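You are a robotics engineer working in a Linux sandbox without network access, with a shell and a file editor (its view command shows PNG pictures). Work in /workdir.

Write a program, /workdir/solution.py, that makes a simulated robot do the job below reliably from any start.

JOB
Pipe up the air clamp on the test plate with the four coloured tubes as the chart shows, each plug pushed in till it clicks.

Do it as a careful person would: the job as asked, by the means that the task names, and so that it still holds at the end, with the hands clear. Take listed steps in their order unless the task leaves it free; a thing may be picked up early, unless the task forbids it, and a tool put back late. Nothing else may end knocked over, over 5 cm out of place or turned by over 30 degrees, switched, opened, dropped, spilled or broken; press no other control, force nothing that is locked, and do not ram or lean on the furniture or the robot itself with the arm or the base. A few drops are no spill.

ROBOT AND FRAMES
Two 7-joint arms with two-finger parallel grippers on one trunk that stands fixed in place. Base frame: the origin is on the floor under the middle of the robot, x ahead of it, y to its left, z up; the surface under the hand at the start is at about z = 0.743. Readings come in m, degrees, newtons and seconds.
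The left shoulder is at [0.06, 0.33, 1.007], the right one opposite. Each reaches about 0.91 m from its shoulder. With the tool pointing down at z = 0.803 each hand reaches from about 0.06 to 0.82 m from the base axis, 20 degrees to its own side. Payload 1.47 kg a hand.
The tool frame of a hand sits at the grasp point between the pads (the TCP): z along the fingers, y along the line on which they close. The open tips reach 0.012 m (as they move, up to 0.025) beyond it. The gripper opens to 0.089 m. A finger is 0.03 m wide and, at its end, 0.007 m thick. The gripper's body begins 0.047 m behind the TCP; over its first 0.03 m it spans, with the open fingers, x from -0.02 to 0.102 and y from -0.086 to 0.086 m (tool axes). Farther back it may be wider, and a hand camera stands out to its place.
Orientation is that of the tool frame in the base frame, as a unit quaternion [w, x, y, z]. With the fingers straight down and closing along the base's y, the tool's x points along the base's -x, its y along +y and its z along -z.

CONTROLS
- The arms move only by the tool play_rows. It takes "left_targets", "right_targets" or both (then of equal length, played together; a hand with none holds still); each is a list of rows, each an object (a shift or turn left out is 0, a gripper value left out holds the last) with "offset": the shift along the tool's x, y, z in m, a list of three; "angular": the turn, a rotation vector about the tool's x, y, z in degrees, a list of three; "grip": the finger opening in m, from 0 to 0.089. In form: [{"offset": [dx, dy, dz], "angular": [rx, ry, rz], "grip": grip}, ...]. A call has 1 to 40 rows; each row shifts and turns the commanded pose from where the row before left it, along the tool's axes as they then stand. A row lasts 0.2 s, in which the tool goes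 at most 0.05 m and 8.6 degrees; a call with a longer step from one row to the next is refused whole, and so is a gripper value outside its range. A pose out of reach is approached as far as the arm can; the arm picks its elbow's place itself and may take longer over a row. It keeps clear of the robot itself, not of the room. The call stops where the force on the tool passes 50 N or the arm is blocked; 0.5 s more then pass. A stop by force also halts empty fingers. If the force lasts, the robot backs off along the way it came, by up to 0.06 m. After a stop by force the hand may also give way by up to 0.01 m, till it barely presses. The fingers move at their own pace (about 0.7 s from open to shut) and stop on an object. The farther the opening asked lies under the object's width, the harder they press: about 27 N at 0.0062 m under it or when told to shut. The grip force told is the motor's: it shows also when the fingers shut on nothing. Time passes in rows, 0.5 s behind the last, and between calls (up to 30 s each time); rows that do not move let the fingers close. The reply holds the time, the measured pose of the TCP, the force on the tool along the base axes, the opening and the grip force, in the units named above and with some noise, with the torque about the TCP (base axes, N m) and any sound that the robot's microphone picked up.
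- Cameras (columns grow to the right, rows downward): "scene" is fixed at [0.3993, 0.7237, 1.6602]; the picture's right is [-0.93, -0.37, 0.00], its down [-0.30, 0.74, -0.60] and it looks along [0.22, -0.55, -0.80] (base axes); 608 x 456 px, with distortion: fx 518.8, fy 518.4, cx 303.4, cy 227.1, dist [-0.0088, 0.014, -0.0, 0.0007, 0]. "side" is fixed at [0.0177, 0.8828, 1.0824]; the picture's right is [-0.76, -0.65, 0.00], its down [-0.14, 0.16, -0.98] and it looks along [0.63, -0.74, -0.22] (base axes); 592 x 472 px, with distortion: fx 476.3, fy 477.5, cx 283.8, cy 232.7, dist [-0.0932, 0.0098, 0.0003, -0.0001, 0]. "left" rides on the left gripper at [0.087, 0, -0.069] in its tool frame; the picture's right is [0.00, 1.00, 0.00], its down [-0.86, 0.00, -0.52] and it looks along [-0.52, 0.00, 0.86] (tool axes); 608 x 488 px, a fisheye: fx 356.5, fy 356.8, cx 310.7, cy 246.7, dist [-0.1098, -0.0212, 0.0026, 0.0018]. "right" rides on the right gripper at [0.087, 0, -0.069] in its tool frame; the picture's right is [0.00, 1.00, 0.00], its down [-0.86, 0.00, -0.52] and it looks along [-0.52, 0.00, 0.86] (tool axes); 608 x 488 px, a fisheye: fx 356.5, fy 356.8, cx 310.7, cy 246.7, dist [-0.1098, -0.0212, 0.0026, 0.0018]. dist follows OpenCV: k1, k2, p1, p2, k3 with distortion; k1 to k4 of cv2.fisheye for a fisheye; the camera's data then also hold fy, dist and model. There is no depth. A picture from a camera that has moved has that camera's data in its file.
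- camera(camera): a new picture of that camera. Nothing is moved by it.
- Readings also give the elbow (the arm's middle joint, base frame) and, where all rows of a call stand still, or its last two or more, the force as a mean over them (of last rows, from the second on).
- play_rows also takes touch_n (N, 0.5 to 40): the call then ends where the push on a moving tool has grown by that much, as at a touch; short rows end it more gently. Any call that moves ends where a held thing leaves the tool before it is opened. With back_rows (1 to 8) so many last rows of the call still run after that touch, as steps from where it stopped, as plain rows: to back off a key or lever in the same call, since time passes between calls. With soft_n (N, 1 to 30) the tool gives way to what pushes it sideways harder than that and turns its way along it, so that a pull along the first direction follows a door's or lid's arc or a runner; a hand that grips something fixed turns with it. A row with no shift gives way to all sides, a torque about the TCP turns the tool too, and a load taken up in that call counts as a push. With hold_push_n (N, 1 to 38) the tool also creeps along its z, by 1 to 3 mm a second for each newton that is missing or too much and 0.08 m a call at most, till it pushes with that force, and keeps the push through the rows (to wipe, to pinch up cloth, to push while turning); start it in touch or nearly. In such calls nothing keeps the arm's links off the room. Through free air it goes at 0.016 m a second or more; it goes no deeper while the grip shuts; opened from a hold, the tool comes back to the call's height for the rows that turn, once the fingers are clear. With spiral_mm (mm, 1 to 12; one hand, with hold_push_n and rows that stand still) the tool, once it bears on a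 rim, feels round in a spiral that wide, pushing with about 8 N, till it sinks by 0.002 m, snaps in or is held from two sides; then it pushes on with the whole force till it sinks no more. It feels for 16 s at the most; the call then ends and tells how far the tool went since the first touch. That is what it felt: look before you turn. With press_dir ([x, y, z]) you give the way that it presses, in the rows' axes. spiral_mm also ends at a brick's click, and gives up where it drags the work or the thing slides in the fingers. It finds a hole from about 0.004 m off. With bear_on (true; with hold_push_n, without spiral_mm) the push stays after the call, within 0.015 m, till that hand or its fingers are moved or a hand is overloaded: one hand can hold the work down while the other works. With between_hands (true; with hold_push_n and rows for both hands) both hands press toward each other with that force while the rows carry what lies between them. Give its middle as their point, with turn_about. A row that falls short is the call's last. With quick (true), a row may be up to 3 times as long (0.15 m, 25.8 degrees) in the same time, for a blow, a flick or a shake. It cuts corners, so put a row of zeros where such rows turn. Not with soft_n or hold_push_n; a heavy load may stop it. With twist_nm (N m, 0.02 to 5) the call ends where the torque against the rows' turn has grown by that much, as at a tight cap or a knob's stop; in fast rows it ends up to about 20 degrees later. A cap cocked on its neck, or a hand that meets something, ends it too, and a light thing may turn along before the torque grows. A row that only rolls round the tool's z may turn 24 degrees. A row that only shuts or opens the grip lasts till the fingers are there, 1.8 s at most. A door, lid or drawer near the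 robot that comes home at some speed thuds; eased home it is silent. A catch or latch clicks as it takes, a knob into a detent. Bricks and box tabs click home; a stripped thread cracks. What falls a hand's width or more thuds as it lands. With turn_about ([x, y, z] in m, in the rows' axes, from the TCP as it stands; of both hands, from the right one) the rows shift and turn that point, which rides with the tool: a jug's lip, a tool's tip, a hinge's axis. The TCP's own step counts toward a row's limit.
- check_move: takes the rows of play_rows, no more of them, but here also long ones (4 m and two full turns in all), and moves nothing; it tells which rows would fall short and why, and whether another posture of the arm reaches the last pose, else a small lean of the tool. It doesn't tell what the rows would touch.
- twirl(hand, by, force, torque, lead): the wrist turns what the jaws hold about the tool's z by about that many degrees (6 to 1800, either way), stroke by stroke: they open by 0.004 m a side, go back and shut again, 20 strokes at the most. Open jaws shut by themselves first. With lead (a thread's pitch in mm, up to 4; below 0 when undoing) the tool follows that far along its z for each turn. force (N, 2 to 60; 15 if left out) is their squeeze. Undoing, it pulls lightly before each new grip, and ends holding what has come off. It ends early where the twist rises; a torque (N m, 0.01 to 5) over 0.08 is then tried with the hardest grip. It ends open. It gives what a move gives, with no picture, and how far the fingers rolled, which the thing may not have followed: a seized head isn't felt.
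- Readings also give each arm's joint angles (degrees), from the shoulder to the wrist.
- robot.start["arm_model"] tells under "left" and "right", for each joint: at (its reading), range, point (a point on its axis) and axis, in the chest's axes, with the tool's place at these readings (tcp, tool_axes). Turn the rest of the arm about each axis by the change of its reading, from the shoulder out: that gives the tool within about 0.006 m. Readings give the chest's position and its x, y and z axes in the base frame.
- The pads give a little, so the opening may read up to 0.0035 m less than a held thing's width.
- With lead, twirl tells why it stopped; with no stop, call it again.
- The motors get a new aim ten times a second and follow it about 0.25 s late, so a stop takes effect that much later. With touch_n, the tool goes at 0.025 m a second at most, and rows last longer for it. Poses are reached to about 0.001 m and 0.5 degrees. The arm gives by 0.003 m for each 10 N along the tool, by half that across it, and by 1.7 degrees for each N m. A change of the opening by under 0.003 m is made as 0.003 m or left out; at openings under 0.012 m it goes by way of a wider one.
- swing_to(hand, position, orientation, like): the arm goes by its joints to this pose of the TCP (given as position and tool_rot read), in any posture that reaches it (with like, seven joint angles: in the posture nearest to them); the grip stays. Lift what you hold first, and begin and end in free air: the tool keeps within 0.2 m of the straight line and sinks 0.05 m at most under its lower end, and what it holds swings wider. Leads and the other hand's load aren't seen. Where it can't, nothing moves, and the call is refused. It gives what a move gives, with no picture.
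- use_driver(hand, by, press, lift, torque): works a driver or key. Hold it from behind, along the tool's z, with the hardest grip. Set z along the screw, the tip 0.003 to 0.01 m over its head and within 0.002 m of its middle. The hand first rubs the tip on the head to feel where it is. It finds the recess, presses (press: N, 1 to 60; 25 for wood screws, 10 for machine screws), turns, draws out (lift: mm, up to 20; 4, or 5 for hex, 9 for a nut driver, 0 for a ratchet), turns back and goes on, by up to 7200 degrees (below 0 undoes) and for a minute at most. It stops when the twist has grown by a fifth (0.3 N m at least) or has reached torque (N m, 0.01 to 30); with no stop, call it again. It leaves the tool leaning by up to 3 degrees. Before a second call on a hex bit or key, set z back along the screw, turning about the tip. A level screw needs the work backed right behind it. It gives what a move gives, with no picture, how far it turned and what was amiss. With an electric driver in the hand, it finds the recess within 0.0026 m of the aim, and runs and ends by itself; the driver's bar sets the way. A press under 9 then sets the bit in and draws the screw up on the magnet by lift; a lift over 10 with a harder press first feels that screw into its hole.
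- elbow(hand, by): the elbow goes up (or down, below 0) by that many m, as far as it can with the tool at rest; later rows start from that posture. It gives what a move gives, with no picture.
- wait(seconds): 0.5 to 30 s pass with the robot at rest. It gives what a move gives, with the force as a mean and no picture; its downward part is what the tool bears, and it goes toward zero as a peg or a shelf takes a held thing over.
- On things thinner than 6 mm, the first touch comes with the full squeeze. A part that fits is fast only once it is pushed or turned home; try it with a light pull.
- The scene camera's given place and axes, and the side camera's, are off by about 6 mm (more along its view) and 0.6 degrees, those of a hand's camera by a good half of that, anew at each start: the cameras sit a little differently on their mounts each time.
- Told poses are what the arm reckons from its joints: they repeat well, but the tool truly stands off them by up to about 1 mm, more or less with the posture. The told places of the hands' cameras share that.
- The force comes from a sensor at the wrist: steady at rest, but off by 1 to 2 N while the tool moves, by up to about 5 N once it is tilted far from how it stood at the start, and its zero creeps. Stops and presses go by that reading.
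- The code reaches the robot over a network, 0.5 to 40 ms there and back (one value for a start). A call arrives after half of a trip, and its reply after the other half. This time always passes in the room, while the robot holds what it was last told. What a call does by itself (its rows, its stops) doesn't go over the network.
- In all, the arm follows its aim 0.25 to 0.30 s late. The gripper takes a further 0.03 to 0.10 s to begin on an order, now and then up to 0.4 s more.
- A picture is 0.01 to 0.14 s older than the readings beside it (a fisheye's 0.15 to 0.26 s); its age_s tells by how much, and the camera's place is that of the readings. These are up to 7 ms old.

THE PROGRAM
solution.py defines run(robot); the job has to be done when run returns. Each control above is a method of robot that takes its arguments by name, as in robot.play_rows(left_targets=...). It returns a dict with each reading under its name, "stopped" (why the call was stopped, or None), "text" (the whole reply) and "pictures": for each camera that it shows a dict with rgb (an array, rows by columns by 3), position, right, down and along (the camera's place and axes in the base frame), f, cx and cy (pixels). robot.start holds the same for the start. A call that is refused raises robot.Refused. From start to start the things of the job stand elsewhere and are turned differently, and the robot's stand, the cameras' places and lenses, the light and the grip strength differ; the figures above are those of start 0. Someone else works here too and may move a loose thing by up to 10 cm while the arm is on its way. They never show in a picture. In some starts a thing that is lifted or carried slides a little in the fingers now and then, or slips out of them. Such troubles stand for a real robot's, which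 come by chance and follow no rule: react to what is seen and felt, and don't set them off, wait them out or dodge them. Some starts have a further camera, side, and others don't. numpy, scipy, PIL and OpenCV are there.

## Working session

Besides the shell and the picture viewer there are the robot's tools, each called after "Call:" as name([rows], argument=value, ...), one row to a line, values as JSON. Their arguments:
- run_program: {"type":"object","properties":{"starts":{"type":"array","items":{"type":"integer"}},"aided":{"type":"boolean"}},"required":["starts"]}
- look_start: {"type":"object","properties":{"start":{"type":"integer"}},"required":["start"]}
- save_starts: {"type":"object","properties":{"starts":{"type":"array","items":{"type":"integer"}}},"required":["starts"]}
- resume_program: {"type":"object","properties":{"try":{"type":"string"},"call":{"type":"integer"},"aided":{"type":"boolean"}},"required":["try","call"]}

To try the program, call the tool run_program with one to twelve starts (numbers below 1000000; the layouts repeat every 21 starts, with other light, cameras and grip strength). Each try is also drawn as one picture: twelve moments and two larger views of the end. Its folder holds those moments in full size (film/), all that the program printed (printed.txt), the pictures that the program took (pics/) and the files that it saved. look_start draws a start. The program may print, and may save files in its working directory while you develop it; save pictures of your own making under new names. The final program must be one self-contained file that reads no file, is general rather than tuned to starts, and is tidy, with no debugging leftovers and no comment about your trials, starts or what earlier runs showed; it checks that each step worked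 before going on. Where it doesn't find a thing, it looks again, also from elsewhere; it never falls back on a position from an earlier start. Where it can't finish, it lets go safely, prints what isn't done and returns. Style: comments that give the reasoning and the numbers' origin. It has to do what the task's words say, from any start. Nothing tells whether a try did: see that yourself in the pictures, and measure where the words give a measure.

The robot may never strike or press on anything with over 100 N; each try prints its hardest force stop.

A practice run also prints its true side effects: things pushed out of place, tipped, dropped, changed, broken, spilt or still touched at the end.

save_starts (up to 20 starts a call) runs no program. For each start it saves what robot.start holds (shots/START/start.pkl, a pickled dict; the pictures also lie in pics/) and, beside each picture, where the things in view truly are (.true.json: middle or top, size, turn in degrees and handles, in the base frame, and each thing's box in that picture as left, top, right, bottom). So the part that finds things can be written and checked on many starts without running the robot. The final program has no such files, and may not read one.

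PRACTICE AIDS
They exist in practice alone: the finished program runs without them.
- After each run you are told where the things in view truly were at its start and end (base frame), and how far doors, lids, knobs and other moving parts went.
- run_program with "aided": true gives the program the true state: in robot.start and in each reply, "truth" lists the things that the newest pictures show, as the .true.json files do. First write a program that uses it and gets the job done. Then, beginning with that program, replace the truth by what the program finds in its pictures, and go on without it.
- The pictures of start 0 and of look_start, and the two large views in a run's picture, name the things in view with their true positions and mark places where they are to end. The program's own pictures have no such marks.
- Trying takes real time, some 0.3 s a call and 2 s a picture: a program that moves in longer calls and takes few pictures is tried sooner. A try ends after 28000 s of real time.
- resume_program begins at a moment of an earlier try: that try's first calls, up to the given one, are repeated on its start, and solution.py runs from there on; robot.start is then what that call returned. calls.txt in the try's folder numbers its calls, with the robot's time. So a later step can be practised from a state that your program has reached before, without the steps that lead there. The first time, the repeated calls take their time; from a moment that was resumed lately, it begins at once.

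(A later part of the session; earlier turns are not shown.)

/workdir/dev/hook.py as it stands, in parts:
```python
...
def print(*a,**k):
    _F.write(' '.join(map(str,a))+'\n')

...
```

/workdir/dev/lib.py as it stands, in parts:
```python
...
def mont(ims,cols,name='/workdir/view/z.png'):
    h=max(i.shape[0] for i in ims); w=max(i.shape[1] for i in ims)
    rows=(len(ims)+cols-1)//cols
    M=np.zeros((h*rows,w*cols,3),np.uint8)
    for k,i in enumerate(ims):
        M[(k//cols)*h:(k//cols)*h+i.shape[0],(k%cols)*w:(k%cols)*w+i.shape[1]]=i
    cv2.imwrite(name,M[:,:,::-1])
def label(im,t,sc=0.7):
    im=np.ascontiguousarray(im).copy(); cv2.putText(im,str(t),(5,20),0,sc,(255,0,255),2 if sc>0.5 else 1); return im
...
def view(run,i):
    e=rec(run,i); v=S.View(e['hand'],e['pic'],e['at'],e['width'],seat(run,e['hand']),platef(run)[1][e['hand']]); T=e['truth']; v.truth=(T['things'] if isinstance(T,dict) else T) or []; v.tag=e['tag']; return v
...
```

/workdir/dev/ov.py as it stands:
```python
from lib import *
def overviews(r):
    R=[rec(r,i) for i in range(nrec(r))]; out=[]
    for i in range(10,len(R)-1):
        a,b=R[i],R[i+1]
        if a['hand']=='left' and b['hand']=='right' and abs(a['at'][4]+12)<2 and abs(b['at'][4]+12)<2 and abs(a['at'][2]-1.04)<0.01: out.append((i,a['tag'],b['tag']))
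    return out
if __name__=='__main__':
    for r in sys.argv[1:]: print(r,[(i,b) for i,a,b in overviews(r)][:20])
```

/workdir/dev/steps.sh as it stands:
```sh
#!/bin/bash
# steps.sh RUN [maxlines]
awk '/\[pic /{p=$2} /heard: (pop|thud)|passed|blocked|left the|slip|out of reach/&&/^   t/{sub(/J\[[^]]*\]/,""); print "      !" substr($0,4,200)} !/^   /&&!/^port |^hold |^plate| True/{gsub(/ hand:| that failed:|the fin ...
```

Call:
run_program(starts=[221,228,251,213,218,223,224,229,211,212,222,226], aided=true)

```text
start 221: the program ran to its end; ended at 534 s after 309 calls; force stops 0; side effects: none; picture: runs/028_start221/film.png
truly, at the start (base frame, m): yellow air tube middle [0.473, -0.287, 0.75]; yellow plug middle [0.457, -0.131, 0.752], turned 3.0 degrees; yellow plug middle [0.467, -0.444, 0.752], turned -179.0 degrees; blue air tube middle [0.567, 0.214, 0.75]; blue plug middle [0.557, 0.376, 0.752], turned 0.0 degrees; blue plug middle [0.553, 0.053, 0.752], turned 178.0 degrees; red air tube middle [0.513, -0.238, 0.75]; red plug middle [0.496, -0.006, 0.752], turned 3.0 degrees; red plug middle [0.505, -0.469, 0.752], turned 176.0 degrees; green air tube middle [0.491, 0.131, 0.75]; green plug middle [0.502, 0.288, 0.752], turned -8.0 degrees; green plug middle [0.457, -0.022, 0.752], turned 171.0 degrees
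truly, at the end (base frame, m): yellow air tube middle [0.519, 0.231, 0.784]; yellow plug middle [0.601, 0.175, 0.79], turned -78.0 degrees; yellow plug middle [0.601, 0.29, 0.79], turned 4.0 degrees; blue air tube middle [0.518, 0.061, 0.78]; blue plug middle [0.602, 0.125, 0.79], turned 85.0 degrees; blue plug middle [0.602, 0.0, 0.79], turned 90.0 degrees; red air tube middle [0.513, -0.21, 0.774]; red plug middle [0.602, -0.05, 0.79], turned -81.0 degrees; red plug middle [0.602, -0.369, 0.79], turned -103.0 degrees; green air tube middle [0.519, -0.156, 0.78]; green plug middle [0.602, -0.1, 0.79], turned -89.0 degrees; green plug middle [0.601, -0.211, 0.79], turned -142.0 degrees
0 failed steps; 0 crowded; done: all eight plugs clicked in

start 228: the program ran to its end; ended at 763 s after 421 calls; force stops 0; side effects: none; picture: runs/028_start228/film.png
truly, at the start (base frame, m): yellow air tube middle [0.611, -0.133, 0.75]; yellow plug middle [0.647, 0.019, 0.752], turned -16.0 degrees; yellow plug middle [0.553, -0.28, 0.752], turned 162.0 degrees; blue air tube middle [0.581, 0.234, 0.75]; blue plug middle [0.563, 0.395, 0.752], turned 3.0 degrees; blue plug middle [0.576, 0.071, 0.752], turned -179.0 degrees; red air tube middle [0.681, -0.107, 0.75]; red plug middle [0.682, 0.125, 0.752], turned -1.0 degrees; red plug middle [0.656, -0.338, 0.752], turned 172.0 degrees; green air tube middle [0.633, 0.29, 0.75]; green plug middle [0.608, 0.446, 0.752], turned 6.0 degrees; green plug middle [0.635, 0.133, 0.752], turned -176.0 degrees
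truly, at the end (base frame, m): yellow air tube middle [0.619, 0.332, 0.784]; yellow plug middle [0.702, 0.275, 0.79], turned -115.0 degrees; yellow plug middle [0.702, 0.39, 0.79], turned -95.0 degrees; blue air tube middle [0.622, 0.166, 0.775]; blue plug middle [0.702, 0.225, 0.79], turned -90.0 degrees; blue plug middle [0.702, 0.1, 0.79], turned -97.0 degrees; red air tube middle [0.613, -0.111, 0.776]; red plug middle [0.702, 0.05, 0.79], turned -89.0 degrees; red plug middle [0.702, -0.269, 0.79], turned -171.0 degrees; green air tube middle [0.62, -0.056, 0.779]; green plug middle [0.702, 0.0, 0.79], turned -2.0 degrees; green plug middle [0.702, -0.111, 0.79], turned 89.0 degrees; piping chart middle [0.933, -0.077, 0.873], turned -88.0 degrees
4 failed steps; 0 crowded; done: all eight plugs clicked in

start 251: the program ran to its end; ended at 575 s after 328 calls; force stops 0; side effects: none; picture: runs/028_start251/film.png
truly, at the start (base frame, m): yellow air tube middle [0.639, -0.332, 0.752]; yellow plug middle [0.569, -0.193, 0.753], turned -117.0 degrees; yellow plug middle [0.672, -0.485, 0.752], turned 13.0 degrees; blue air tube middle [0.636, 0.019, 0.753]; blue plug middle [0.554, 0.157, 0.752], turned 29.0 degrees; blue plug middle [0.687, -0.135, 0.752], turned -159.0 degrees; red air tube middle [0.607, -0.313, 0.75]; red plug middle [0.571, -0.083, 0.752], turned 9.0 degrees; red plug middle [0.619, -0.545, 0.752], turned 176.0 degrees; green air tube middle [0.629, 0.116, 0.75]; green plug middle [0.605, 0.269, 0.752], turned 11.0 degrees; green plug middle [0.605, -0.036, 0.752], turned 167.0 degrees
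truly, at the end (base frame, m): yellow air tube middle [0.619, 0.132, 0.786]; yellow plug middle [0.702, 0.075, 0.79], turned -88.0 degrees; yellow plug middle [0.702, 0.19, 0.79], turned -88.0 degrees; blue air tube middle [0.617, -0.039, 0.783]; blue plug middle [0.702, 0.025, 0.79], turned -74.0 degrees; blue plug middle [0.702, -0.1, 0.79], turned -87.0 degrees; red air tube middle [0.613, -0.31, 0.776]; red plug middle [0.702, -0.15, 0.79], turned -85.0 degrees; red plug middle [0.702, -0.469, 0.79], turned -97.0 degrees; green air tube middle [0.619, -0.255, 0.783]; green plug middle [0.702, -0.311, 0.79], turned 90.0 degrees; green plug middle [0.702, -0.2, 0.79], turned -109.0 degrees; piping chart middle [0.938, -0.152, 0.873], turned -87.0 degrees
1 failed steps; 0 crowded; done: all eight plugs clicked in

start 213: the program ran to its end; ended at 524 s after 316 calls; force stops 0; side effects: none; picture: runs/028_start213/film.png
truly, at the start (base frame, m): yellow air tube middle [0.52, -0.118, 0.753]; yellow plug middle [0.531, 0.039, 0.752], turned -9.0 degrees; yellow plug middle [0.496, -0.274, 0.752], turned 177.0 degrees; blue air tube middle [0.603, 0.178, 0.75]; blue plug middle [0.584, 0.339, 0.752], turned 4.0 degrees; blue plug middle [0.599, 0.016, 0.752], turned -180.0 degrees; red air tube middle [0.543, -0.194, 0.75]; red plug middle [0.473, 0.027, 0.752], turned 19.0 degrees; red plug middle [0.583, -0.422, 0.752], turned -171.0 degrees; green air tube middle [0.626, 0.265, 0.753]; green plug middle [0.658, 0.418, 0.752], turned -14.0 degrees; green plug middle [0.56, 0.124, 0.753], turned 160.0 degrees
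truly, at the end (base frame, m): yellow air tube middle [0.569, 0.281, 0.786]; yellow plug middle [0.652, 0.225, 0.79], turned -88.0 degrees; yellow plug middle [0.652, 0.34, 0.79], turned -89.0 degrees; blue air tube middle [0.571, 0.108, 0.775]; blue plug middle [0.652, 0.175, 0.79], turned 12.0 degrees; blue plug middle [0.652, 0.05, 0.79], turned 98.0 degrees; red air tube middle [0.563, -0.16, 0.775]; red plug middle [0.652, 0.0, 0.79], turned -90.0 degrees; red plug middle [0.652, -0.319, 0.789], turned 156.0 degrees; green air tube middle [0.574, -0.112, 0.773]; green plug middle [0.652, -0.05, 0.79], turned -83.0 degrees; green plug middle [0.652, -0.162, 0.79], turned -94.0 degrees
0 failed steps; 0 crowded; done: all eight plugs clicked in

start 218: the program ran to its end; ended at 554 s after 340 calls; force stops 0; side effects: none; picture: runs/028_start218/film.png
truly, at the start (base frame, m): yellow air tube middle [0.557, -0.188, 0.753]; yellow plug middle [0.49, -0.044, 0.752], turned 18.0 degrees; yellow plug middle [0.616, -0.334, 0.752], turned -150.0 degrees; blue air tube middle [0.536, 0.297, 0.75]; blue plug middle [0.515, 0.458, 0.752], turned 4.0 degrees; blue plug middle [0.534, 0.135, 0.752], turned -178.0 degrees; red air tube middle [0.556, -0.159, 0.75]; red plug middle [0.577, 0.072, 0.752], turned -2.0 degrees; red plug middle [0.511, -0.386, 0.752], turned 172.0 degrees; green air tube middle [0.629, 0.288, 0.75]; green plug middle [0.624, 0.445, 0.752], turned -2.0 degrees; green plug middle [0.612, 0.132, 0.752], turned 177.0 degrees
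truly, at the end (base frame, m): yellow air tube middle [0.569, 0.331, 0.785]; yellow plug middle [0.652, 0.275, 0.79], turned -89.0 degrees; yellow plug middle [0.652, 0.39, 0.79], turned -92.0 degrees; blue air tube middle [0.568, 0.162, 0.783]; blue plug middle [0.652, 0.1, 0.79], turned -75.0 degrees; blue plug middle [0.652, 0.225, 0.79], turned 80.0 degrees; red air tube middle [0.562, -0.11, 0.774]; red plug middle [0.652, 0.05, 0.789], turned -77.0 degrees; red plug middle [0.652, -0.269, 0.79], turned -102.0 degrees; green air tube middle [0.57, -0.057, 0.785]; green plug middle [0.652, 0.0, 0.79], turned -88.0 degrees; green plug middle [0.652, -0.111, 0.79], turned -88.0 degrees; piping chart middle [0.92, -0.04, 0.873], turned -87.0 degrees
1 failed steps; 0 crowded; done: all eight plugs clicked in

start 223: the program ran to its end; ended at 568 s after 317 calls; force stops 0; side effects: none; picture: runs/028_start223/film.png
truly, at the start (base frame, m): yellow air tube middle [0.557, -0.22, 0.75]; yellow plug middle [0.497, -0.075, 0.752], turned 19.0 degrees; yellow plug middle [0.595, -0.373, 0.752], turned -163.0 degrees; blue air tube middle [0.526, 0.164, 0.75]; blue plug middle [0.519, 0.326, 0.752], turned -1.0 degrees; blue plug middle [0.51, 0.003, 0.752], turned 177.0 degrees; red air tube middle [0.627, -0.227, 0.75]; red plug middle [0.588, 0.002, 0.752], turned 9.0 degrees; red plug middle [0.643, -0.458, 0.752], turned -178.0 degrees; green air tube middle [0.611, 0.227, 0.75]; green plug middle [0.574, 0.379, 0.752], turned 10.0 degrees; green plug middle [0.626, 0.07, 0.752], turned -171.0 degrees; piping chart middle [0.911, -0.063, 0.873], turned -92.0 degrees
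truly, at the end (base frame, m): yellow air tube middle [0.569, 0.231, 0.783]; yellow plug middle [0.652, 0.175, 0.79], turned 95.0 degrees; yellow plug middle [0.652, 0.29, 0.79], turned 87.0 degrees; blue air tube middle [0.569, 0.059, 0.777]; blue plug middle [0.652, 0.125, 0.79], turned 31.0 degrees; blue plug middle [0.652, 0.0, 0.79], turned 114.0 degrees; red air tube middle [0.56, -0.21, 0.774]; red plug middle [0.652, -0.369, 0.79], turned -80.0 degrees; red plug middle [0.652, -0.05, 0.79], turned 93.0 degrees; green air tube middle [0.573, -0.162, 0.774]; green plug middle [0.652, -0.1, 0.79], turned -91.0 degrees; green plug middle [0.652, -0.212, 0.79], turned 110.0 degrees
1 failed steps; 0 crowded; done: all eight plugs clicked in

start 224: the program ran to its end; ended at 677 s after 373 calls; force stops 0; side effects: none; picture: runs/028_start224/film.png
truly, at the start (base frame, m): yellow air tube middle [0.631, -0.166, 0.753]; yellow plug middle [0.656, -0.01, 0.752], turned -15.0 degrees; yellow plug middle [0.588, -0.318, 0.753], turned 169.0 degrees; blue air tube middle [0.577, 0.219, 0.75]; blue plug middle [0.577, 0.381, 0.752], turned -3.0 degrees; blue plug middle [0.554, 0.058, 0.752], turned 175.0 degrees; red air tube middle [0.651, -0.179, 0.75]; red plug middle [0.59, 0.044, 0.752], turned 20.0 degrees; red plug middle [0.674, -0.409, 0.752], turned 86.0 degrees; green air tube middle [0.676, 0.29, 0.75]; green plug middle [0.709, 0.443, 0.752], turned -15.0 degrees; green plug middle [0.622, 0.142, 0.752], turned 163.0 degrees
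truly, at the end (base frame, m): yellow air tube middle [0.619, 0.283, 0.787]; yellow plug middle [0.702, 0.225, 0.79], turned 165.0 degrees; yellow plug middle [0.701, 0.34, 0.79], turned 79.0 degrees; blue air tube middle [0.618, 0.112, 0.781]; blue plug middle [0.702, 0.05, 0.79], turned -80.0 degrees; blue plug middle [0.702, 0.175, 0.79], turned 101.0 degrees; red air tube middle [0.612, -0.161, 0.776]; red plug middle [0.702, 0.0, 0.79], turned -89.0 degrees; red plug middle [0.702, -0.319, 0.79], turned -98.0 degrees; green air tube middle [0.62, -0.105, 0.798]; green plug middle [0.702, -0.161, 0.79], turned -90.0 degrees; green plug middle [0.702, -0.05, 0.79], turned -90.0 degrees
1 failed steps; 0 crowded; done: all eight plugs clicked in

start 229: the program ran to its end; ended at 603 s after 365 calls; force stops 0; side effects: none; picture: runs/028_start229/film.png
truly, at the start (base frame, m): yellow air tube middle [0.578, -0.193, 0.75]; yellow plug middle [0.583, -0.036, 0.752], turned -5.0 degrees; yellow plug middle [0.549, -0.348, 0.752], turned 173.0 degrees; blue air tube middle [0.549, 0.148, 0.75]; blue plug middle [0.529, 0.309, 0.752], turned 4.0 degrees; blue plug middle [0.545, -0.014, 0.752], turned -178.0 degrees; red air tube middle [0.617, -0.259, 0.75]; red plug middle [0.648, -0.029, 0.752], turned -9.0 degrees; red plug middle [0.564, -0.485, 0.752], turned 165.0 degrees; green air tube middle [0.616, 0.177, 0.75]; green plug middle [0.618, 0.334, 0.752], turned -4.0 degrees; green plug middle [0.592, 0.022, 0.752], turned 174.0 degrees
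truly, at the end (base frame, m): yellow air tube middle [0.621, 0.186, 0.778]; yellow plug middle [0.701, 0.125, 0.789], turned 102.0 degrees; yellow plug middle [0.702, 0.24, 0.79], turned 87.0 degrees; blue air tube middle [0.623, 0.017, 0.773]; blue plug middle [0.702, 0.075, 0.79], turned 112.0 degrees; blue plug middle [0.702, -0.05, 0.79], turned 122.0 degrees; red air tube middle [0.61, -0.26, 0.774]; red plug middle [0.702, -0.419, 0.79], turned 88.0 degrees; red plug middle [0.702, -0.1, 0.79], turned -105.0 degrees; green air tube middle [0.619, -0.205, 0.783]; green plug middle [0.702, -0.261, 0.79], turned -63.0 degrees; green plug middle [0.702, -0.15, 0.79], turned -88.0 degrees
2 failed steps; 0 crowded; done: all eight plugs clicked in

start 211: the program ran to its end; ended at 585 s after 345 calls; force stops 0; side effects: none; picture: runs/028_start211/film.png
truly, at the start (base frame, m): yellow air tube middle [0.504, -0.222, 0.75]; yellow plug middle [0.499, -0.065, 0.752], turned -1.0 degrees; yellow plug middle [0.487, -0.379, 0.752], turned 177.0 degrees; blue air tube middle [0.582, 0.233, 0.753]; blue plug middle [0.51, 0.378, 0.752], turned 24.0 degrees; blue plug middle [0.626, 0.078, 0.752], turned -161.0 degrees; red air tube middle [0.615, -0.213, 0.75]; red plug middle [0.564, 0.014, 0.752], turned 12.0 degrees; red plug middle [0.643, -0.443, 0.752], turned -175.0 degrees; green air tube middle [0.568, 0.234, 0.75]; green plug middle [0.619, 0.384, 0.752], turned -27.0 degrees; green plug middle [0.521, 0.083, 0.752], turned 171.0 degrees
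truly, at the end (base frame, m): yellow air tube middle [0.569, 0.281, 0.786]; yellow plug middle [0.652, 0.225, 0.79], turned -120.0 degrees; yellow plug middle [0.652, 0.34, 0.79], turned 55.0 degrees; blue air tube middle [0.571, 0.105, 0.775]; blue plug middle [0.652, 0.175, 0.79], turned -89.0 degrees; blue plug middle [0.652, 0.05, 0.79], turned -84.0 degrees; red air tube middle [0.565, -0.164, 0.767]; red plug middle [0.652, -0.319, 0.79], turned -59.0 degrees; red plug middle [0.652, 0.0, 0.79], turned 93.0 degrees; green air tube middle [0.575, -0.102, 0.777]; green plug middle [0.652, -0.05, 0.79], turned 93.0 degrees; green plug middle [0.652, -0.161, 0.79], turned 92.0 degrees; piping chart middle [0.926, 0.09, 0.873], turned -92.0 degrees
1 failed steps; 0 crowded; done: all eight plugs clicked in

start 212: the program ran to its end; ended at 529 s after 326 calls; force stops 0; side effects: none; picture: runs/028_start212/film.png
truly, at the start (base frame, m): yellow air tube middle [0.497, -0.234, 0.75]; yellow plug middle [0.486, -0.077, 0.752], turned 1.0 degrees; yellow plug middle [0.484, -0.391, 0.752], turned 179.0 degrees; blue air tube middle [0.555, 0.042, 0.75]; blue plug middle [0.547, 0.204, 0.752], turned 0.0 degrees; blue plug middle [0.542, -0.12, 0.752], turned 179.0 degrees; red air tube middle [0.627, -0.112, 0.75]; red plug middle [0.613, 0.12, 0.753], turned 7.0 degrees; red plug middle [0.618, -0.344, 0.753], turned 174.0 degrees; green air tube middle [0.58, 0.102, 0.75]; green plug middle [0.575, 0.26, 0.752], turned -3.0 degrees; green plug middle [0.573, -0.056, 0.752], turned -177.0 degrees; piping chart middle [0.879, -0.1, 0.873], turned -89.0 degrees
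truly, at the end (base frame, m): yellow air tube middle [0.579, 0.206, 0.782]; yellow plug middle [0.652, 0.175, 0.79], turned -104.0 degrees; yellow plug middle [0.652, 0.289, 0.79], turned 105.0 degrees; blue air tube middle [0.573, 0.084, 0.785]; blue plug middle [0.652, 0.126, 0.79], turned -68.0 degrees; blue plug middle [0.652, 0.0, 0.79], turned 81.0 degrees; red air tube middle [0.563, -0.21, 0.776]; red plug middle [0.652, -0.05, 0.79], turned -88.0 degrees; red plug middle [0.652, -0.369, 0.79], turned -96.0 degrees; green air tube middle [0.569, -0.154, 0.783]; green plug middle [0.652, -0.211, 0.79], turned 93.0 degrees; green plug middle [0.652, -0.1, 0.79], turned -117.0 degrees; piping chart middle [0.879, -0.1, 0.873], turned -89.0 degrees
0 failed steps; 0 crowded; done: all eight plugs clicked in

start 222: the program ran to its end; ended at 584 s after 357 calls; force stops 0; side effects: none; picture: runs/028_start222/film.png
truly, at the start (base frame, m): yellow air tube middle [0.534, -0.298, 0.75]; yellow plug middle [0.523, -0.142, 0.752], turned 1.0 degrees; yellow plug middle [0.522, -0.455, 0.752], turned 179.0 degrees; blue air tube middle [0.623, 0.06, 0.75]; blue plug middle [0.627, 0.222, 0.752], turned -5.0 degrees; blue plug middle [0.596, -0.1, 0.752], turned 173.0 degrees; red air tube middle [0.578, -0.154, 0.75]; red plug middle [0.587, 0.079, 0.752], turned -7.0 degrees; red plug middle [0.581, -0.386, 0.752], turned -171.0 degrees; green air tube middle [0.543, 0.102, 0.75]; green plug middle [0.572, 0.257, 0.752], turned -14.0 degrees; green plug middle [0.493, -0.047, 0.752], turned 165.0 degrees
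truly, at the end (base frame, m): yellow air tube middle [0.569, 0.232, 0.783]; yellow plug middle [0.652, 0.175, 0.79], turned -76.0 degrees; yellow plug middle [0.652, 0.29, 0.79], turned -61.0 degrees; blue air tube middle [0.571, 0.057, 0.776]; blue plug middle [0.652, 0.125, 0.79], turned -75.0 degrees; blue plug middle [0.652, 0.0, 0.79], turned -87.0 degrees; red air tube middle [0.563, -0.21, 0.774]; red plug middle [0.652, -0.05, 0.79], turned -82.0 degrees; red plug middle [0.652, -0.369, 0.79], turned -100.0 degrees; green air tube middle [0.569, -0.155, 0.782]; green plug middle [0.652, -0.211, 0.79], turned 93.0 degrees; green plug middle [0.651, -0.1, 0.79], turned 121.0 degrees
1 failed steps; 0 crowded; done: all eight plugs clicked in

start 226: the program ran to its end; ended at 632 s after 384 calls; force stops 0; side effects: none; picture: runs/028_start226/film.png
truly, at the start (base frame, m): yellow air tube middle [0.517, -0.146, 0.75]; yellow plug middle [0.43, -0.015, 0.746], turned 28.0 degrees; yellow plug middle [0.587, -0.287, 0.753], turned -113.0 degrees; blue air tube middle [0.601, 0.123, 0.75]; blue plug middle [0.537, 0.272, 0.752], turned 20.0 degrees; blue plug middle [0.643, -0.034, 0.752], turned -161.0 degrees; red air tube middle [0.55, -0.201, 0.75]; red plug middle [0.515, 0.027, 0.752], turned 17.0 degrees; red plug middle [0.54, -0.432, 0.752], turned 21.0 degrees; green air tube middle [0.693, 0.212, 0.75]; green plug middle [0.66, 0.365, 0.752], turned 10.0 degrees; green plug middle [0.7, 0.055, 0.752], turned -175.0 degrees
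truly, at the end (base frame, m): yellow air tube middle [0.619, 0.281, 0.785]; yellow plug middle [0.702, 0.225, 0.79], turned -92.0 degrees; yellow plug middle [0.702, 0.34, 0.79], turned -93.0 degrees; blue air tube middle [0.617, 0.112, 0.782]; blue plug middle [0.702, 0.05, 0.79], turned -80.0 degrees; blue plug middle [0.702, 0.175, 0.79], turned 94.0 degrees; red air tube middle [0.612, -0.16, 0.769]; red plug middle [0.702, -0.319, 0.79], turned 76.0 degrees; red plug middle [0.702, 0.0, 0.79], turned 95.0 degrees; green air tube middle [0.621, -0.108, 0.776]; green plug middle [0.702, -0.161, 0.79], turned 93.0 degrees; green plug middle [0.702, -0.05, 0.79], turned 88.0 degrees; piping chart middle [0.962, 0.05, 0.873], turned -92.0 degrees
2 failed steps; 0 crowded; done: all eight plugs clicked in
```

```bash
cd /workdir/dev; for d in ../runs/028_*; do echo "== ${d: -3}"; grep -B400 "that failed" $d/dbg.txt | grep -E "^(left|right) hand|that failed" | grep -B1 "that failed" | grep -v "^--" | cut -c1-125; done; bash steps.sh 028_start212; python3 - <<'EOF'
from lib import *
from ov import overviews
r='028_start212'; o=overviews(r); print(o)
mont([label(view(r,i).rgb[::-1,::-1],i) for i,_,_ in o],3)
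EOF
```

```text
== 211
left hand: red plug at [ 0.336 -0.027  0.746] to A
  that failed: the fingers came down on something beside the red plug at [ 0.334 -0.025  0.739]
== 212
== 213
== 218
right hand: green plug at [ 0.505 -0.162  0.753] to REAR
  that failed: another tube is too near the green plug at [ 0.506 -0.162  0.753]
== 221
== 222
left hand: blue tube at [ 0.598 -0.082  0.749] to a better place
  that failed: the fingers came down on something beside the blue tube at [ 0.598 -0.082  0.749]
== 223
right hand: red plug at [ 0.525 -0.001  0.752] to NOSE
  that failed: another tube is too near the red plug at [0.524 0.001 0.752]
== 224
right hand: red tube at [ 0.674 -0.409  0.748] to a better place
  that failed: the fingers came down on something beside the red tube at [ 0.674 -0.409  0.748]
== 226
right hand: red plug at [ 0.541 -0.431  0.752] to NOSE
  that failed: a move was stopped: stopped in row 7 (right hand): the held thing left the tool; the commanded pose is now the
left hand: red plug at [ 0.387 -0.028  0.746] to A
  that failed: the fingers came down on something beside the red plug at [ 0.385 -0.024  0.74 ]
== 228
right hand: red tube at [ 0.657 -0.317  0.748] to a better place
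  that failed: the fingers came down on something beside the red tube at [ 0.657 -0.317  0.748]
left hand: yellow plug at [0.39  0.416 0.746] to G
  that failed: a move was stopped: stopped in row 6 (left hand): the held thing left the tool; the commanded pose is now the 
left hand: blue plug at [0.562 0.394 0.752] to P
  that failed: another tube is too near the blue plug at [0.563 0.395 0.752]
left hand: blue plug at [0.383 0.147 0.746] to OUT
  that failed: the blue plug has slid in the fingers
== 229
left hand: blue plug at [0.529 0.307 0.753] to OUT
  that failed: a move was stopped: stopped in row 3 (left hand): the held thing left the tool; the commanded pose is now the 
left hand: yellow plug at [ 0.582 -0.04   0.753] to G
  that failed: another tube is too near the yellow plug at [ 0.582 -0.038  0.753]
== 251
right hand: yellow tube at [ 0.608 -0.255  0.75 ] to a better place
  that failed: another tube is too near the yellow tube at [ 0.574 -0.202  0.75 ]
11 left blue plug [0.547 0.201 0.752] to OUT
16 right red tube [ 0.64 -0.158 0.749] to 
18 right red plug [ 0.535 -0.342 0.752] to NOSE
23 left yellow plug [ 0.486 -0.078 0.752] to G
28 right blue plug [0.333 0.124 0.746] to P
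33 left red plug [ 0.387 -0.037 0.746] to A
38 left yellow plug [0.385 0.035 0.746] to M
43 left green tube [0.584 0.078 0.749] to 
47 right green plug [ 0.48 -0.257 0.752] to B
52 right green plug [ 0.386 -0.206 0.746] to REAR
57 done: all eight plugs clicked in
[(10, '', ''), (15, '', ''), (17, '', ''), (22, '', ''), (27, '', ''), (32, '', ''), (37, '', ''), (42, '', ''), (46, '', ''), (51, '', ''), (56, '', '')]
```

View /workdir/view/z.png

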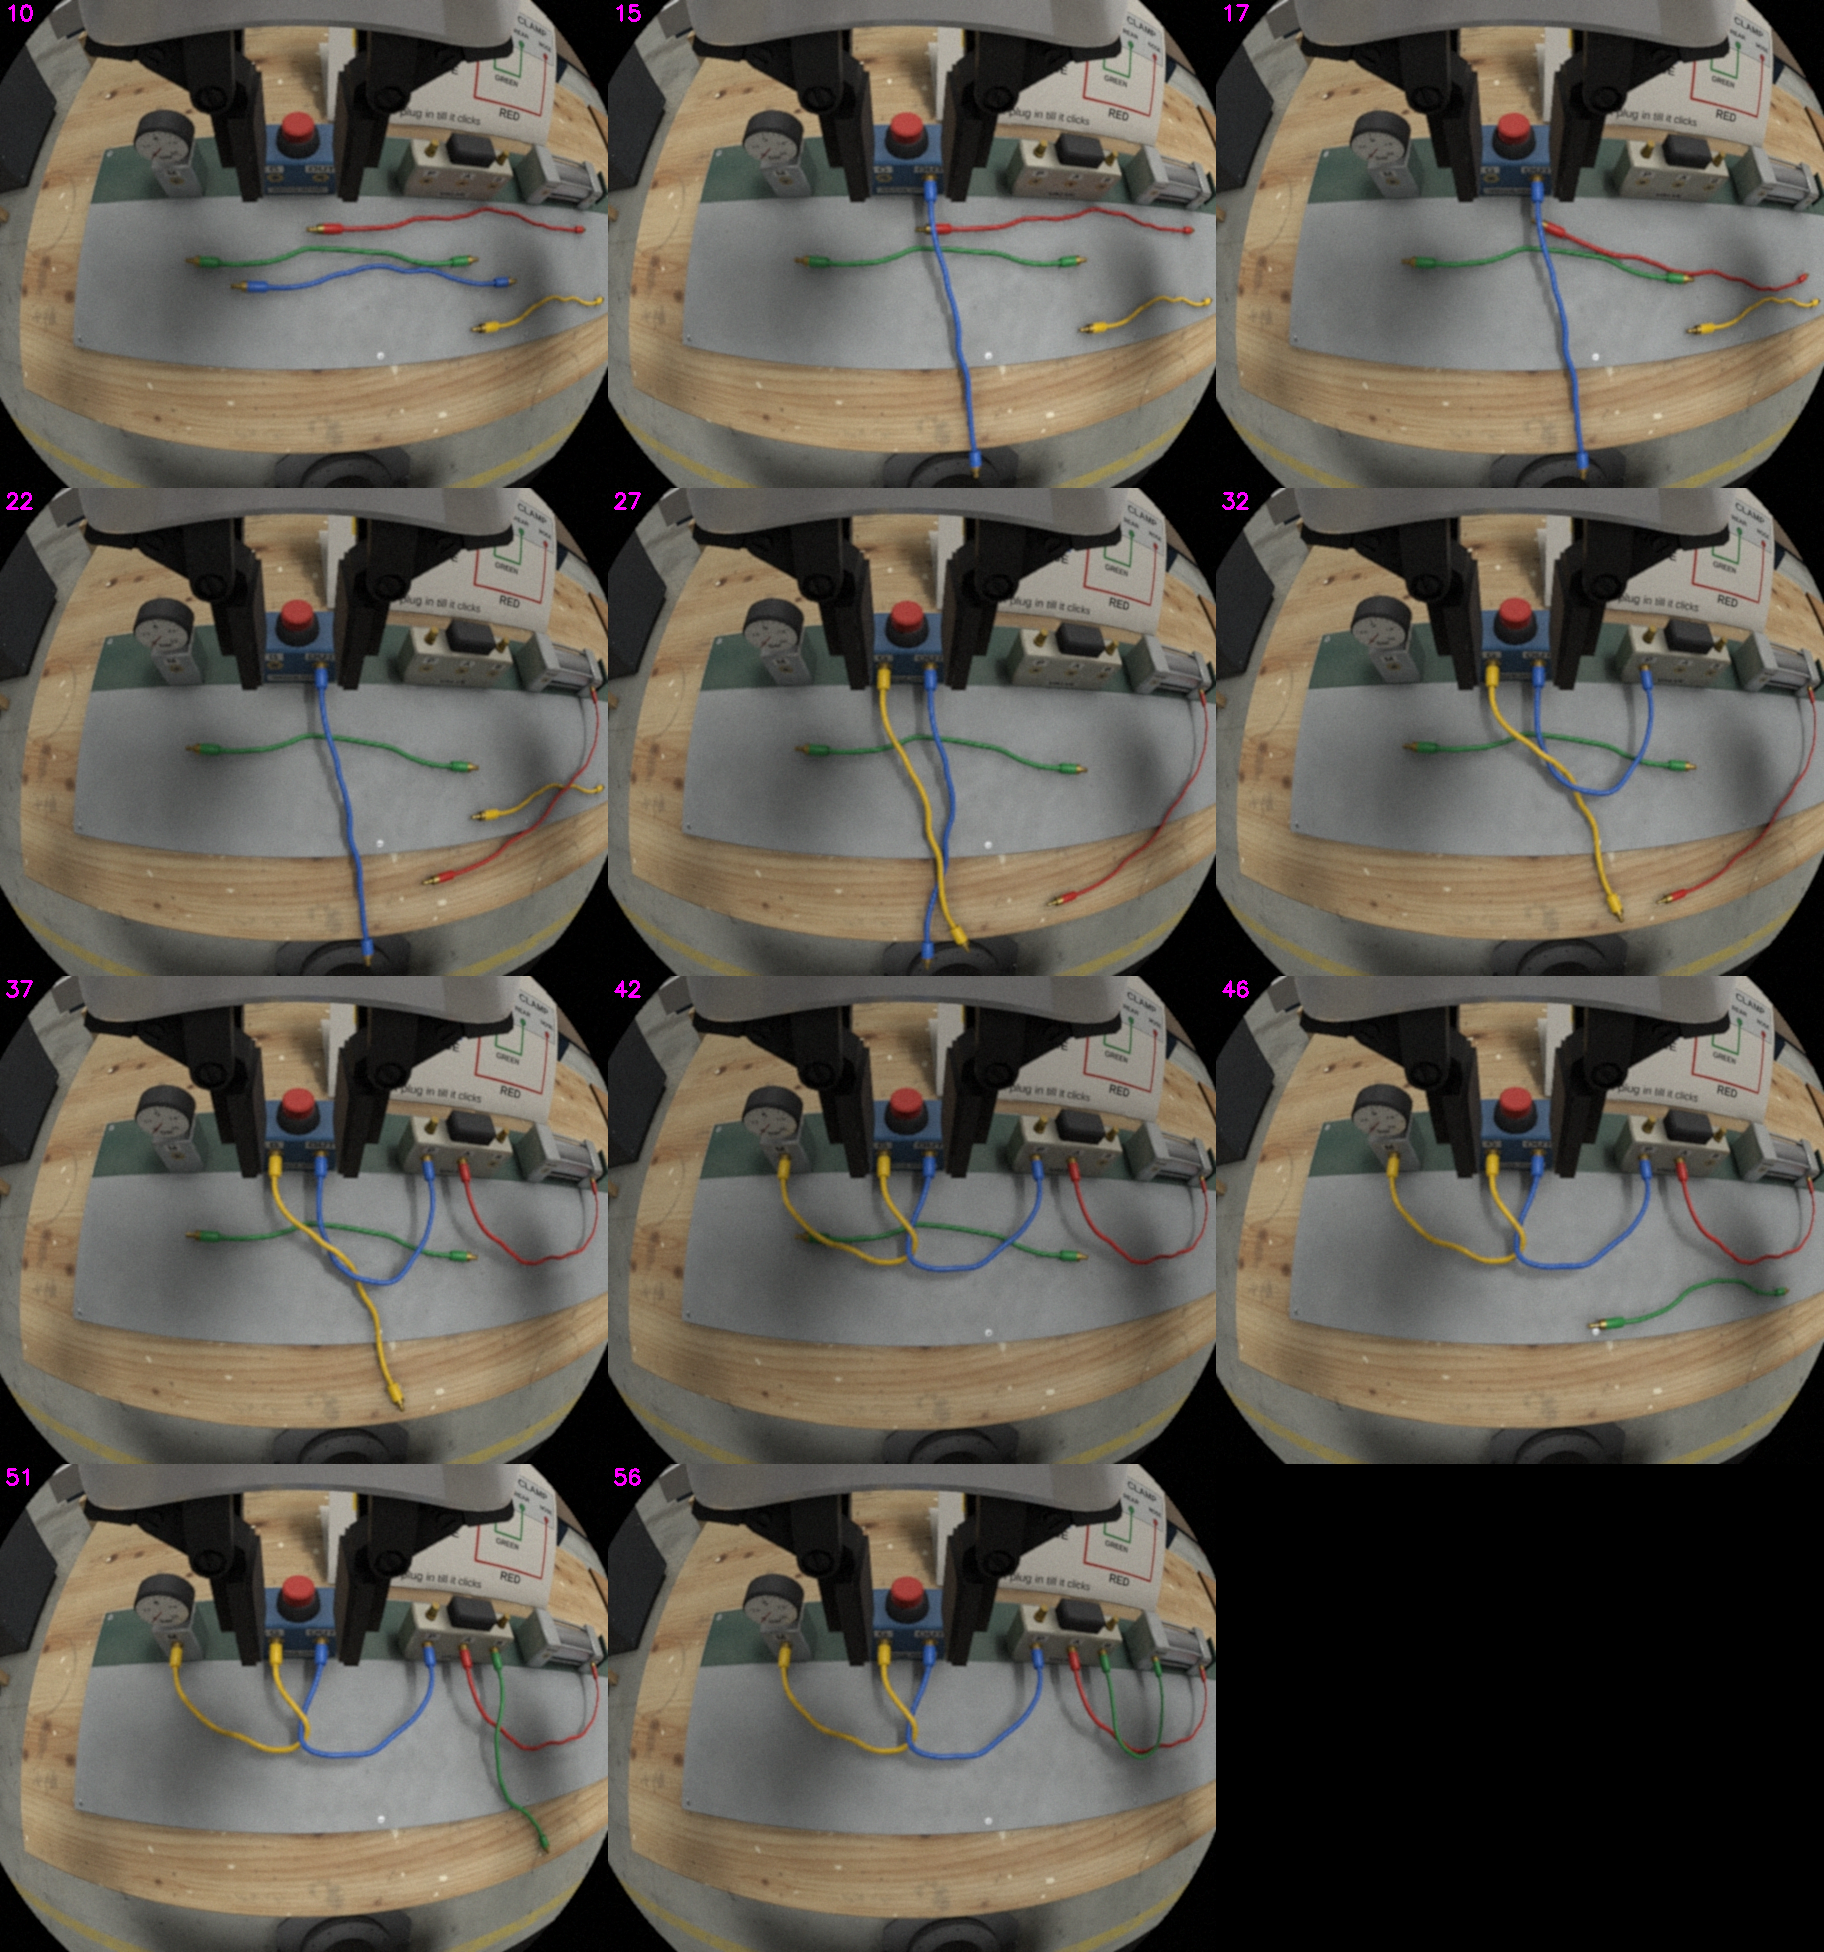

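```bash
cd /workdir/dev; for s in 224 228 222; do echo == $s; grep -B12 "came down on something beside the [a-z]* tube" ../runs/028_start$s/dbg.txt | cut -c1-210; done
```

```text
== 224
   t64.5 play l [0.6924, 0.0506, 0.8134, 0.2, 4.7, -0.1] w0.0255 F[0.2, -0.2, 0.2] J[12, 52, 19, 68, -20, 58, -146]  
   t66.5 play l [0.6518, 0.0515, 0.8827, 0.2, 4.8, -0.1] w0.0255 F[0.0, 0.1, 0.2] J[10, 39, 22, 79, -18, 61, -144]  
   t69.6 play l [0.5896, 0.1981, 1.0394, 0.1, -11.8, 0.0] w0.0255 F[0.3, 0.0, 0.2] J[-4, 27, 24, 70, -7, 97, -161] r [0.5889, -0.2015, 1.0382, 360.0, -11.9, -0.1] w0.0255 F[-0.2, -0.4, 0.2] J[32, 27, -29, 70, 1
   [pic 15 left  t=69.6]
   [pic 16 right  t=69.6]
right hand: red tube at [ 0.674 -0.409  0.748] to a better place
   t82.2 play l [0.4006, 0.5303, 1.0809, 60.4, -11.8, 0.3] w0.0255 F[0.3, -0.1, 0.1] J[-33, -7, 0, 104, 5, 93, -154] r [0.6811, -0.4089, 0.9109, 90.2, 0.1, -25.2] w0.0255 F[-0.1, -0.1, 0.2] J[52, 44, -72, 107, 
   t83.1 play r [0.681, -0.4089, 0.9109, 90.2, 0.1, -25.2] w0.0000 F[0.0, -0.2, 0.1] J[52, 44, -72, 107, 68, 48, 40]  
   t84.7 play r [0.682, -0.4081, 0.8306, 90.0, 0.3, -24.9] w0.0000 F[0.1, 0.1, -0.1] J[47, 50, -63, 108, 78, 42, 34]  
   t87.3 play r [0.6816, -0.4098, 0.783, 90.0, -0.6, -24.9] w0.0000 F[-0.1, -0.1, 0.2] J[43, 54, -58, 107, 84, 38, 30]  
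   t88.1 play r [0.6815, -0.409, 0.783, 89.9, 0.1, -24.9] w0.0000 F[-0.2, -0.3, 0.6] J[43, 54, -57, 107, 84, 38, 29]  
   t90.0 play r [0.6823, -0.4093, 0.7772, 89.9, 0.1, -24.9] w0.0000 F[-0.1, -0.1, 1.0] J[42, 54, -56, 106, 84, 38, 29] stopped in row 7 (right hand): the force on the tool changed by as much as was a 
  that failed: the fingers came down on something beside the red tube at [ 0.674 -0.409  0.748]
== 228
   t76.3 play l [0.6515, 0.0016, 0.8816, 0.3, 4.6, -0.0] w0.0260 F[0.0, 0.5, -0.4] J[13, 46, 26, 69, -23, 66, -139]  
   t79.7 play l [0.5875, 0.25, 1.0398, 3.6, -12.0, -0.2] w0.0260 F[0.0, 0.2, 0.0] J[-13, 24, 28, 74, -8, 96, -162] r [0.5891, -0.1503, 1.0394, 360.0, -12.3, 0.2] w0.0256 F[-0.7, 0.5, 0.0] J[44, 35, -44, 63, 25,
   [pic 15 left  t=79.7]
   [pic 16 right  t=79.7]
right hand: red tube at [ 0.657 -0.317  0.748] to a better place
   t90.6 play l [0.4, 0.5298, 1.0805, 60.2, -11.6, -0.2] w0.0260 F[-0.1, 0.3, -0.1] J[-40, -8, 5, 105, 6, 93, -154] r [0.6655, -0.3163, 0.912, 90.3, -0.2, -25.3] w0.0256 F[-0.5, -0.3, -0.7] J[70, 57, -86, 111, 
   t91.8 play r [0.6655, -0.3163, 0.912, 90.3, -0.2, -25.3] w0.0000 F[-0.4, -0.2, -0.8] J[70, 57, -86, 111, 78, 56, 46]  
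   t93.4 play r [0.6645, -0.317, 0.8309, 90.3, -0.1, -25.1] w0.0000 F[-0.6, -0.3, -0.3] J[66, 62, -76, 113, 88, 50, 40]  
   t96.0 play r [0.6638, -0.3155, 0.7836, 90.3, 0.5, -25.1] w0.0000 F[-0.3, -0.6, -0.5] J[64, 65, -71, 112, 95, 48, 37]  
   t96.7 play r [0.6638, -0.3165, 0.7825, 90.3, -0.1, -25.2] w0.0000 F[-0.2, -0.4, -0.3] J[64, 66, -71, 112, 94, 47, 37]  
   t97.5 play r [0.6639, -0.3166, 0.7826, 90.3, -0.1, -24.6] w0.0000 F[-0.4, -0.4, -0.4] J[64, 66, -71, 112, 94, 48, 38]  
   t99.2 play r [0.6647, -0.3162, 0.7785, 90.3, -0.1, -24.5] w0.0000 F[-0.4, -0.1, 0.6] J[63, 66, -70, 111, 94, 47, 37] stopped in row 6 (right hand): the force on the tool changed by as much as was a 
  that failed: the fingers came down on something beside the red tube at [ 0.657 -0.317  0.748]
== 222
   t273.6 play l [0.5411, 0.1497, 1.0399, -0.1, -11.9, -0.1] w0.0260 F[0.3, -0.1, 0.2] J[-29, 31, 66, 81, -21, 96, -144] r [0.5401, -0.2498, 1.04, 357.4, -11.8, -0.3] w0.0256 F[0.2, 0.7, -0.3] J[14, 12, -7, 89,
   [pic 34 left  t=273.6]
   [pic 35 right  t=273.6]
left hand: blue tube at [ 0.598 -0.082  0.749] to a better place
   t280.1 play l [0.6032, -0.0824, 0.9114, 89.8, 0.1, -25.1] w0.0260 F[0.1, -0.4, 0.5] J[18, 36, 31, 88, -46, 50, -22] r [0.4, -0.5304, 1.0795, 299.6, -12.0, -0.2] w0.0256 F[0.4, 0.6, -0.9] J[-6, -8, -26, 105, 
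   t281.2 play l [0.6033, -0.0824, 0.9114, 89.8, 0.1, -25.1] w0.0000 F[0.2, -0.3, 0.5] J[18, 36, 31, 88, -46, 50, -22]  
   t282.6 play l [0.6034, -0.0829, 0.8317, 89.9, -0.2, -24.9] w0.0000 F[0.3, -0.4, 0.5] J[20, 42, 27, 90, -52, 42, -16]  
   t285.1 play l [0.6036, -0.0813, 0.7838, 90.3, -0.1, -24.8] w0.0000 F[0.4, -0.4, 0.5] J[21, 47, 25, 89, -57, 39, -11]  
   t285.8 play l [0.6041, -0.082, 0.7837, 89.8, 0.3, -25.6] w0.0000 F[0.3, -0.2, 0.6] J[21, 47, 24, 90, -58, 39, -11]  
   t286.5 play l [0.6026, -0.0832, 0.7834, 89.8, -0.2, -24.7] w0.0000 F[0.5, -0.2, 0.4] J[21, 47, 25, 90, -57, 38, -11]  
   t287.2 play l [0.6044, -0.0819, 0.7835, 90.3, -0.2, -24.8] w0.0000 F[0.3, -0.1, 0.5] J[21, 47, 25, 89, -57, 39, -11]  
   t289.0 play l [0.6036, -0.0817, 0.7796, 89.9, 0.1, -25.1] w0.0000 F[0.4, -0.4, 1.1] J[21, 47, 24, 89, -57, 38, -11] stopped in row 6 (left hand): the force on the tool changed by as much as was as 
  that failed: the fingers came down on something beside the blue tube at [ 0.598 -0.082  0.749]
```

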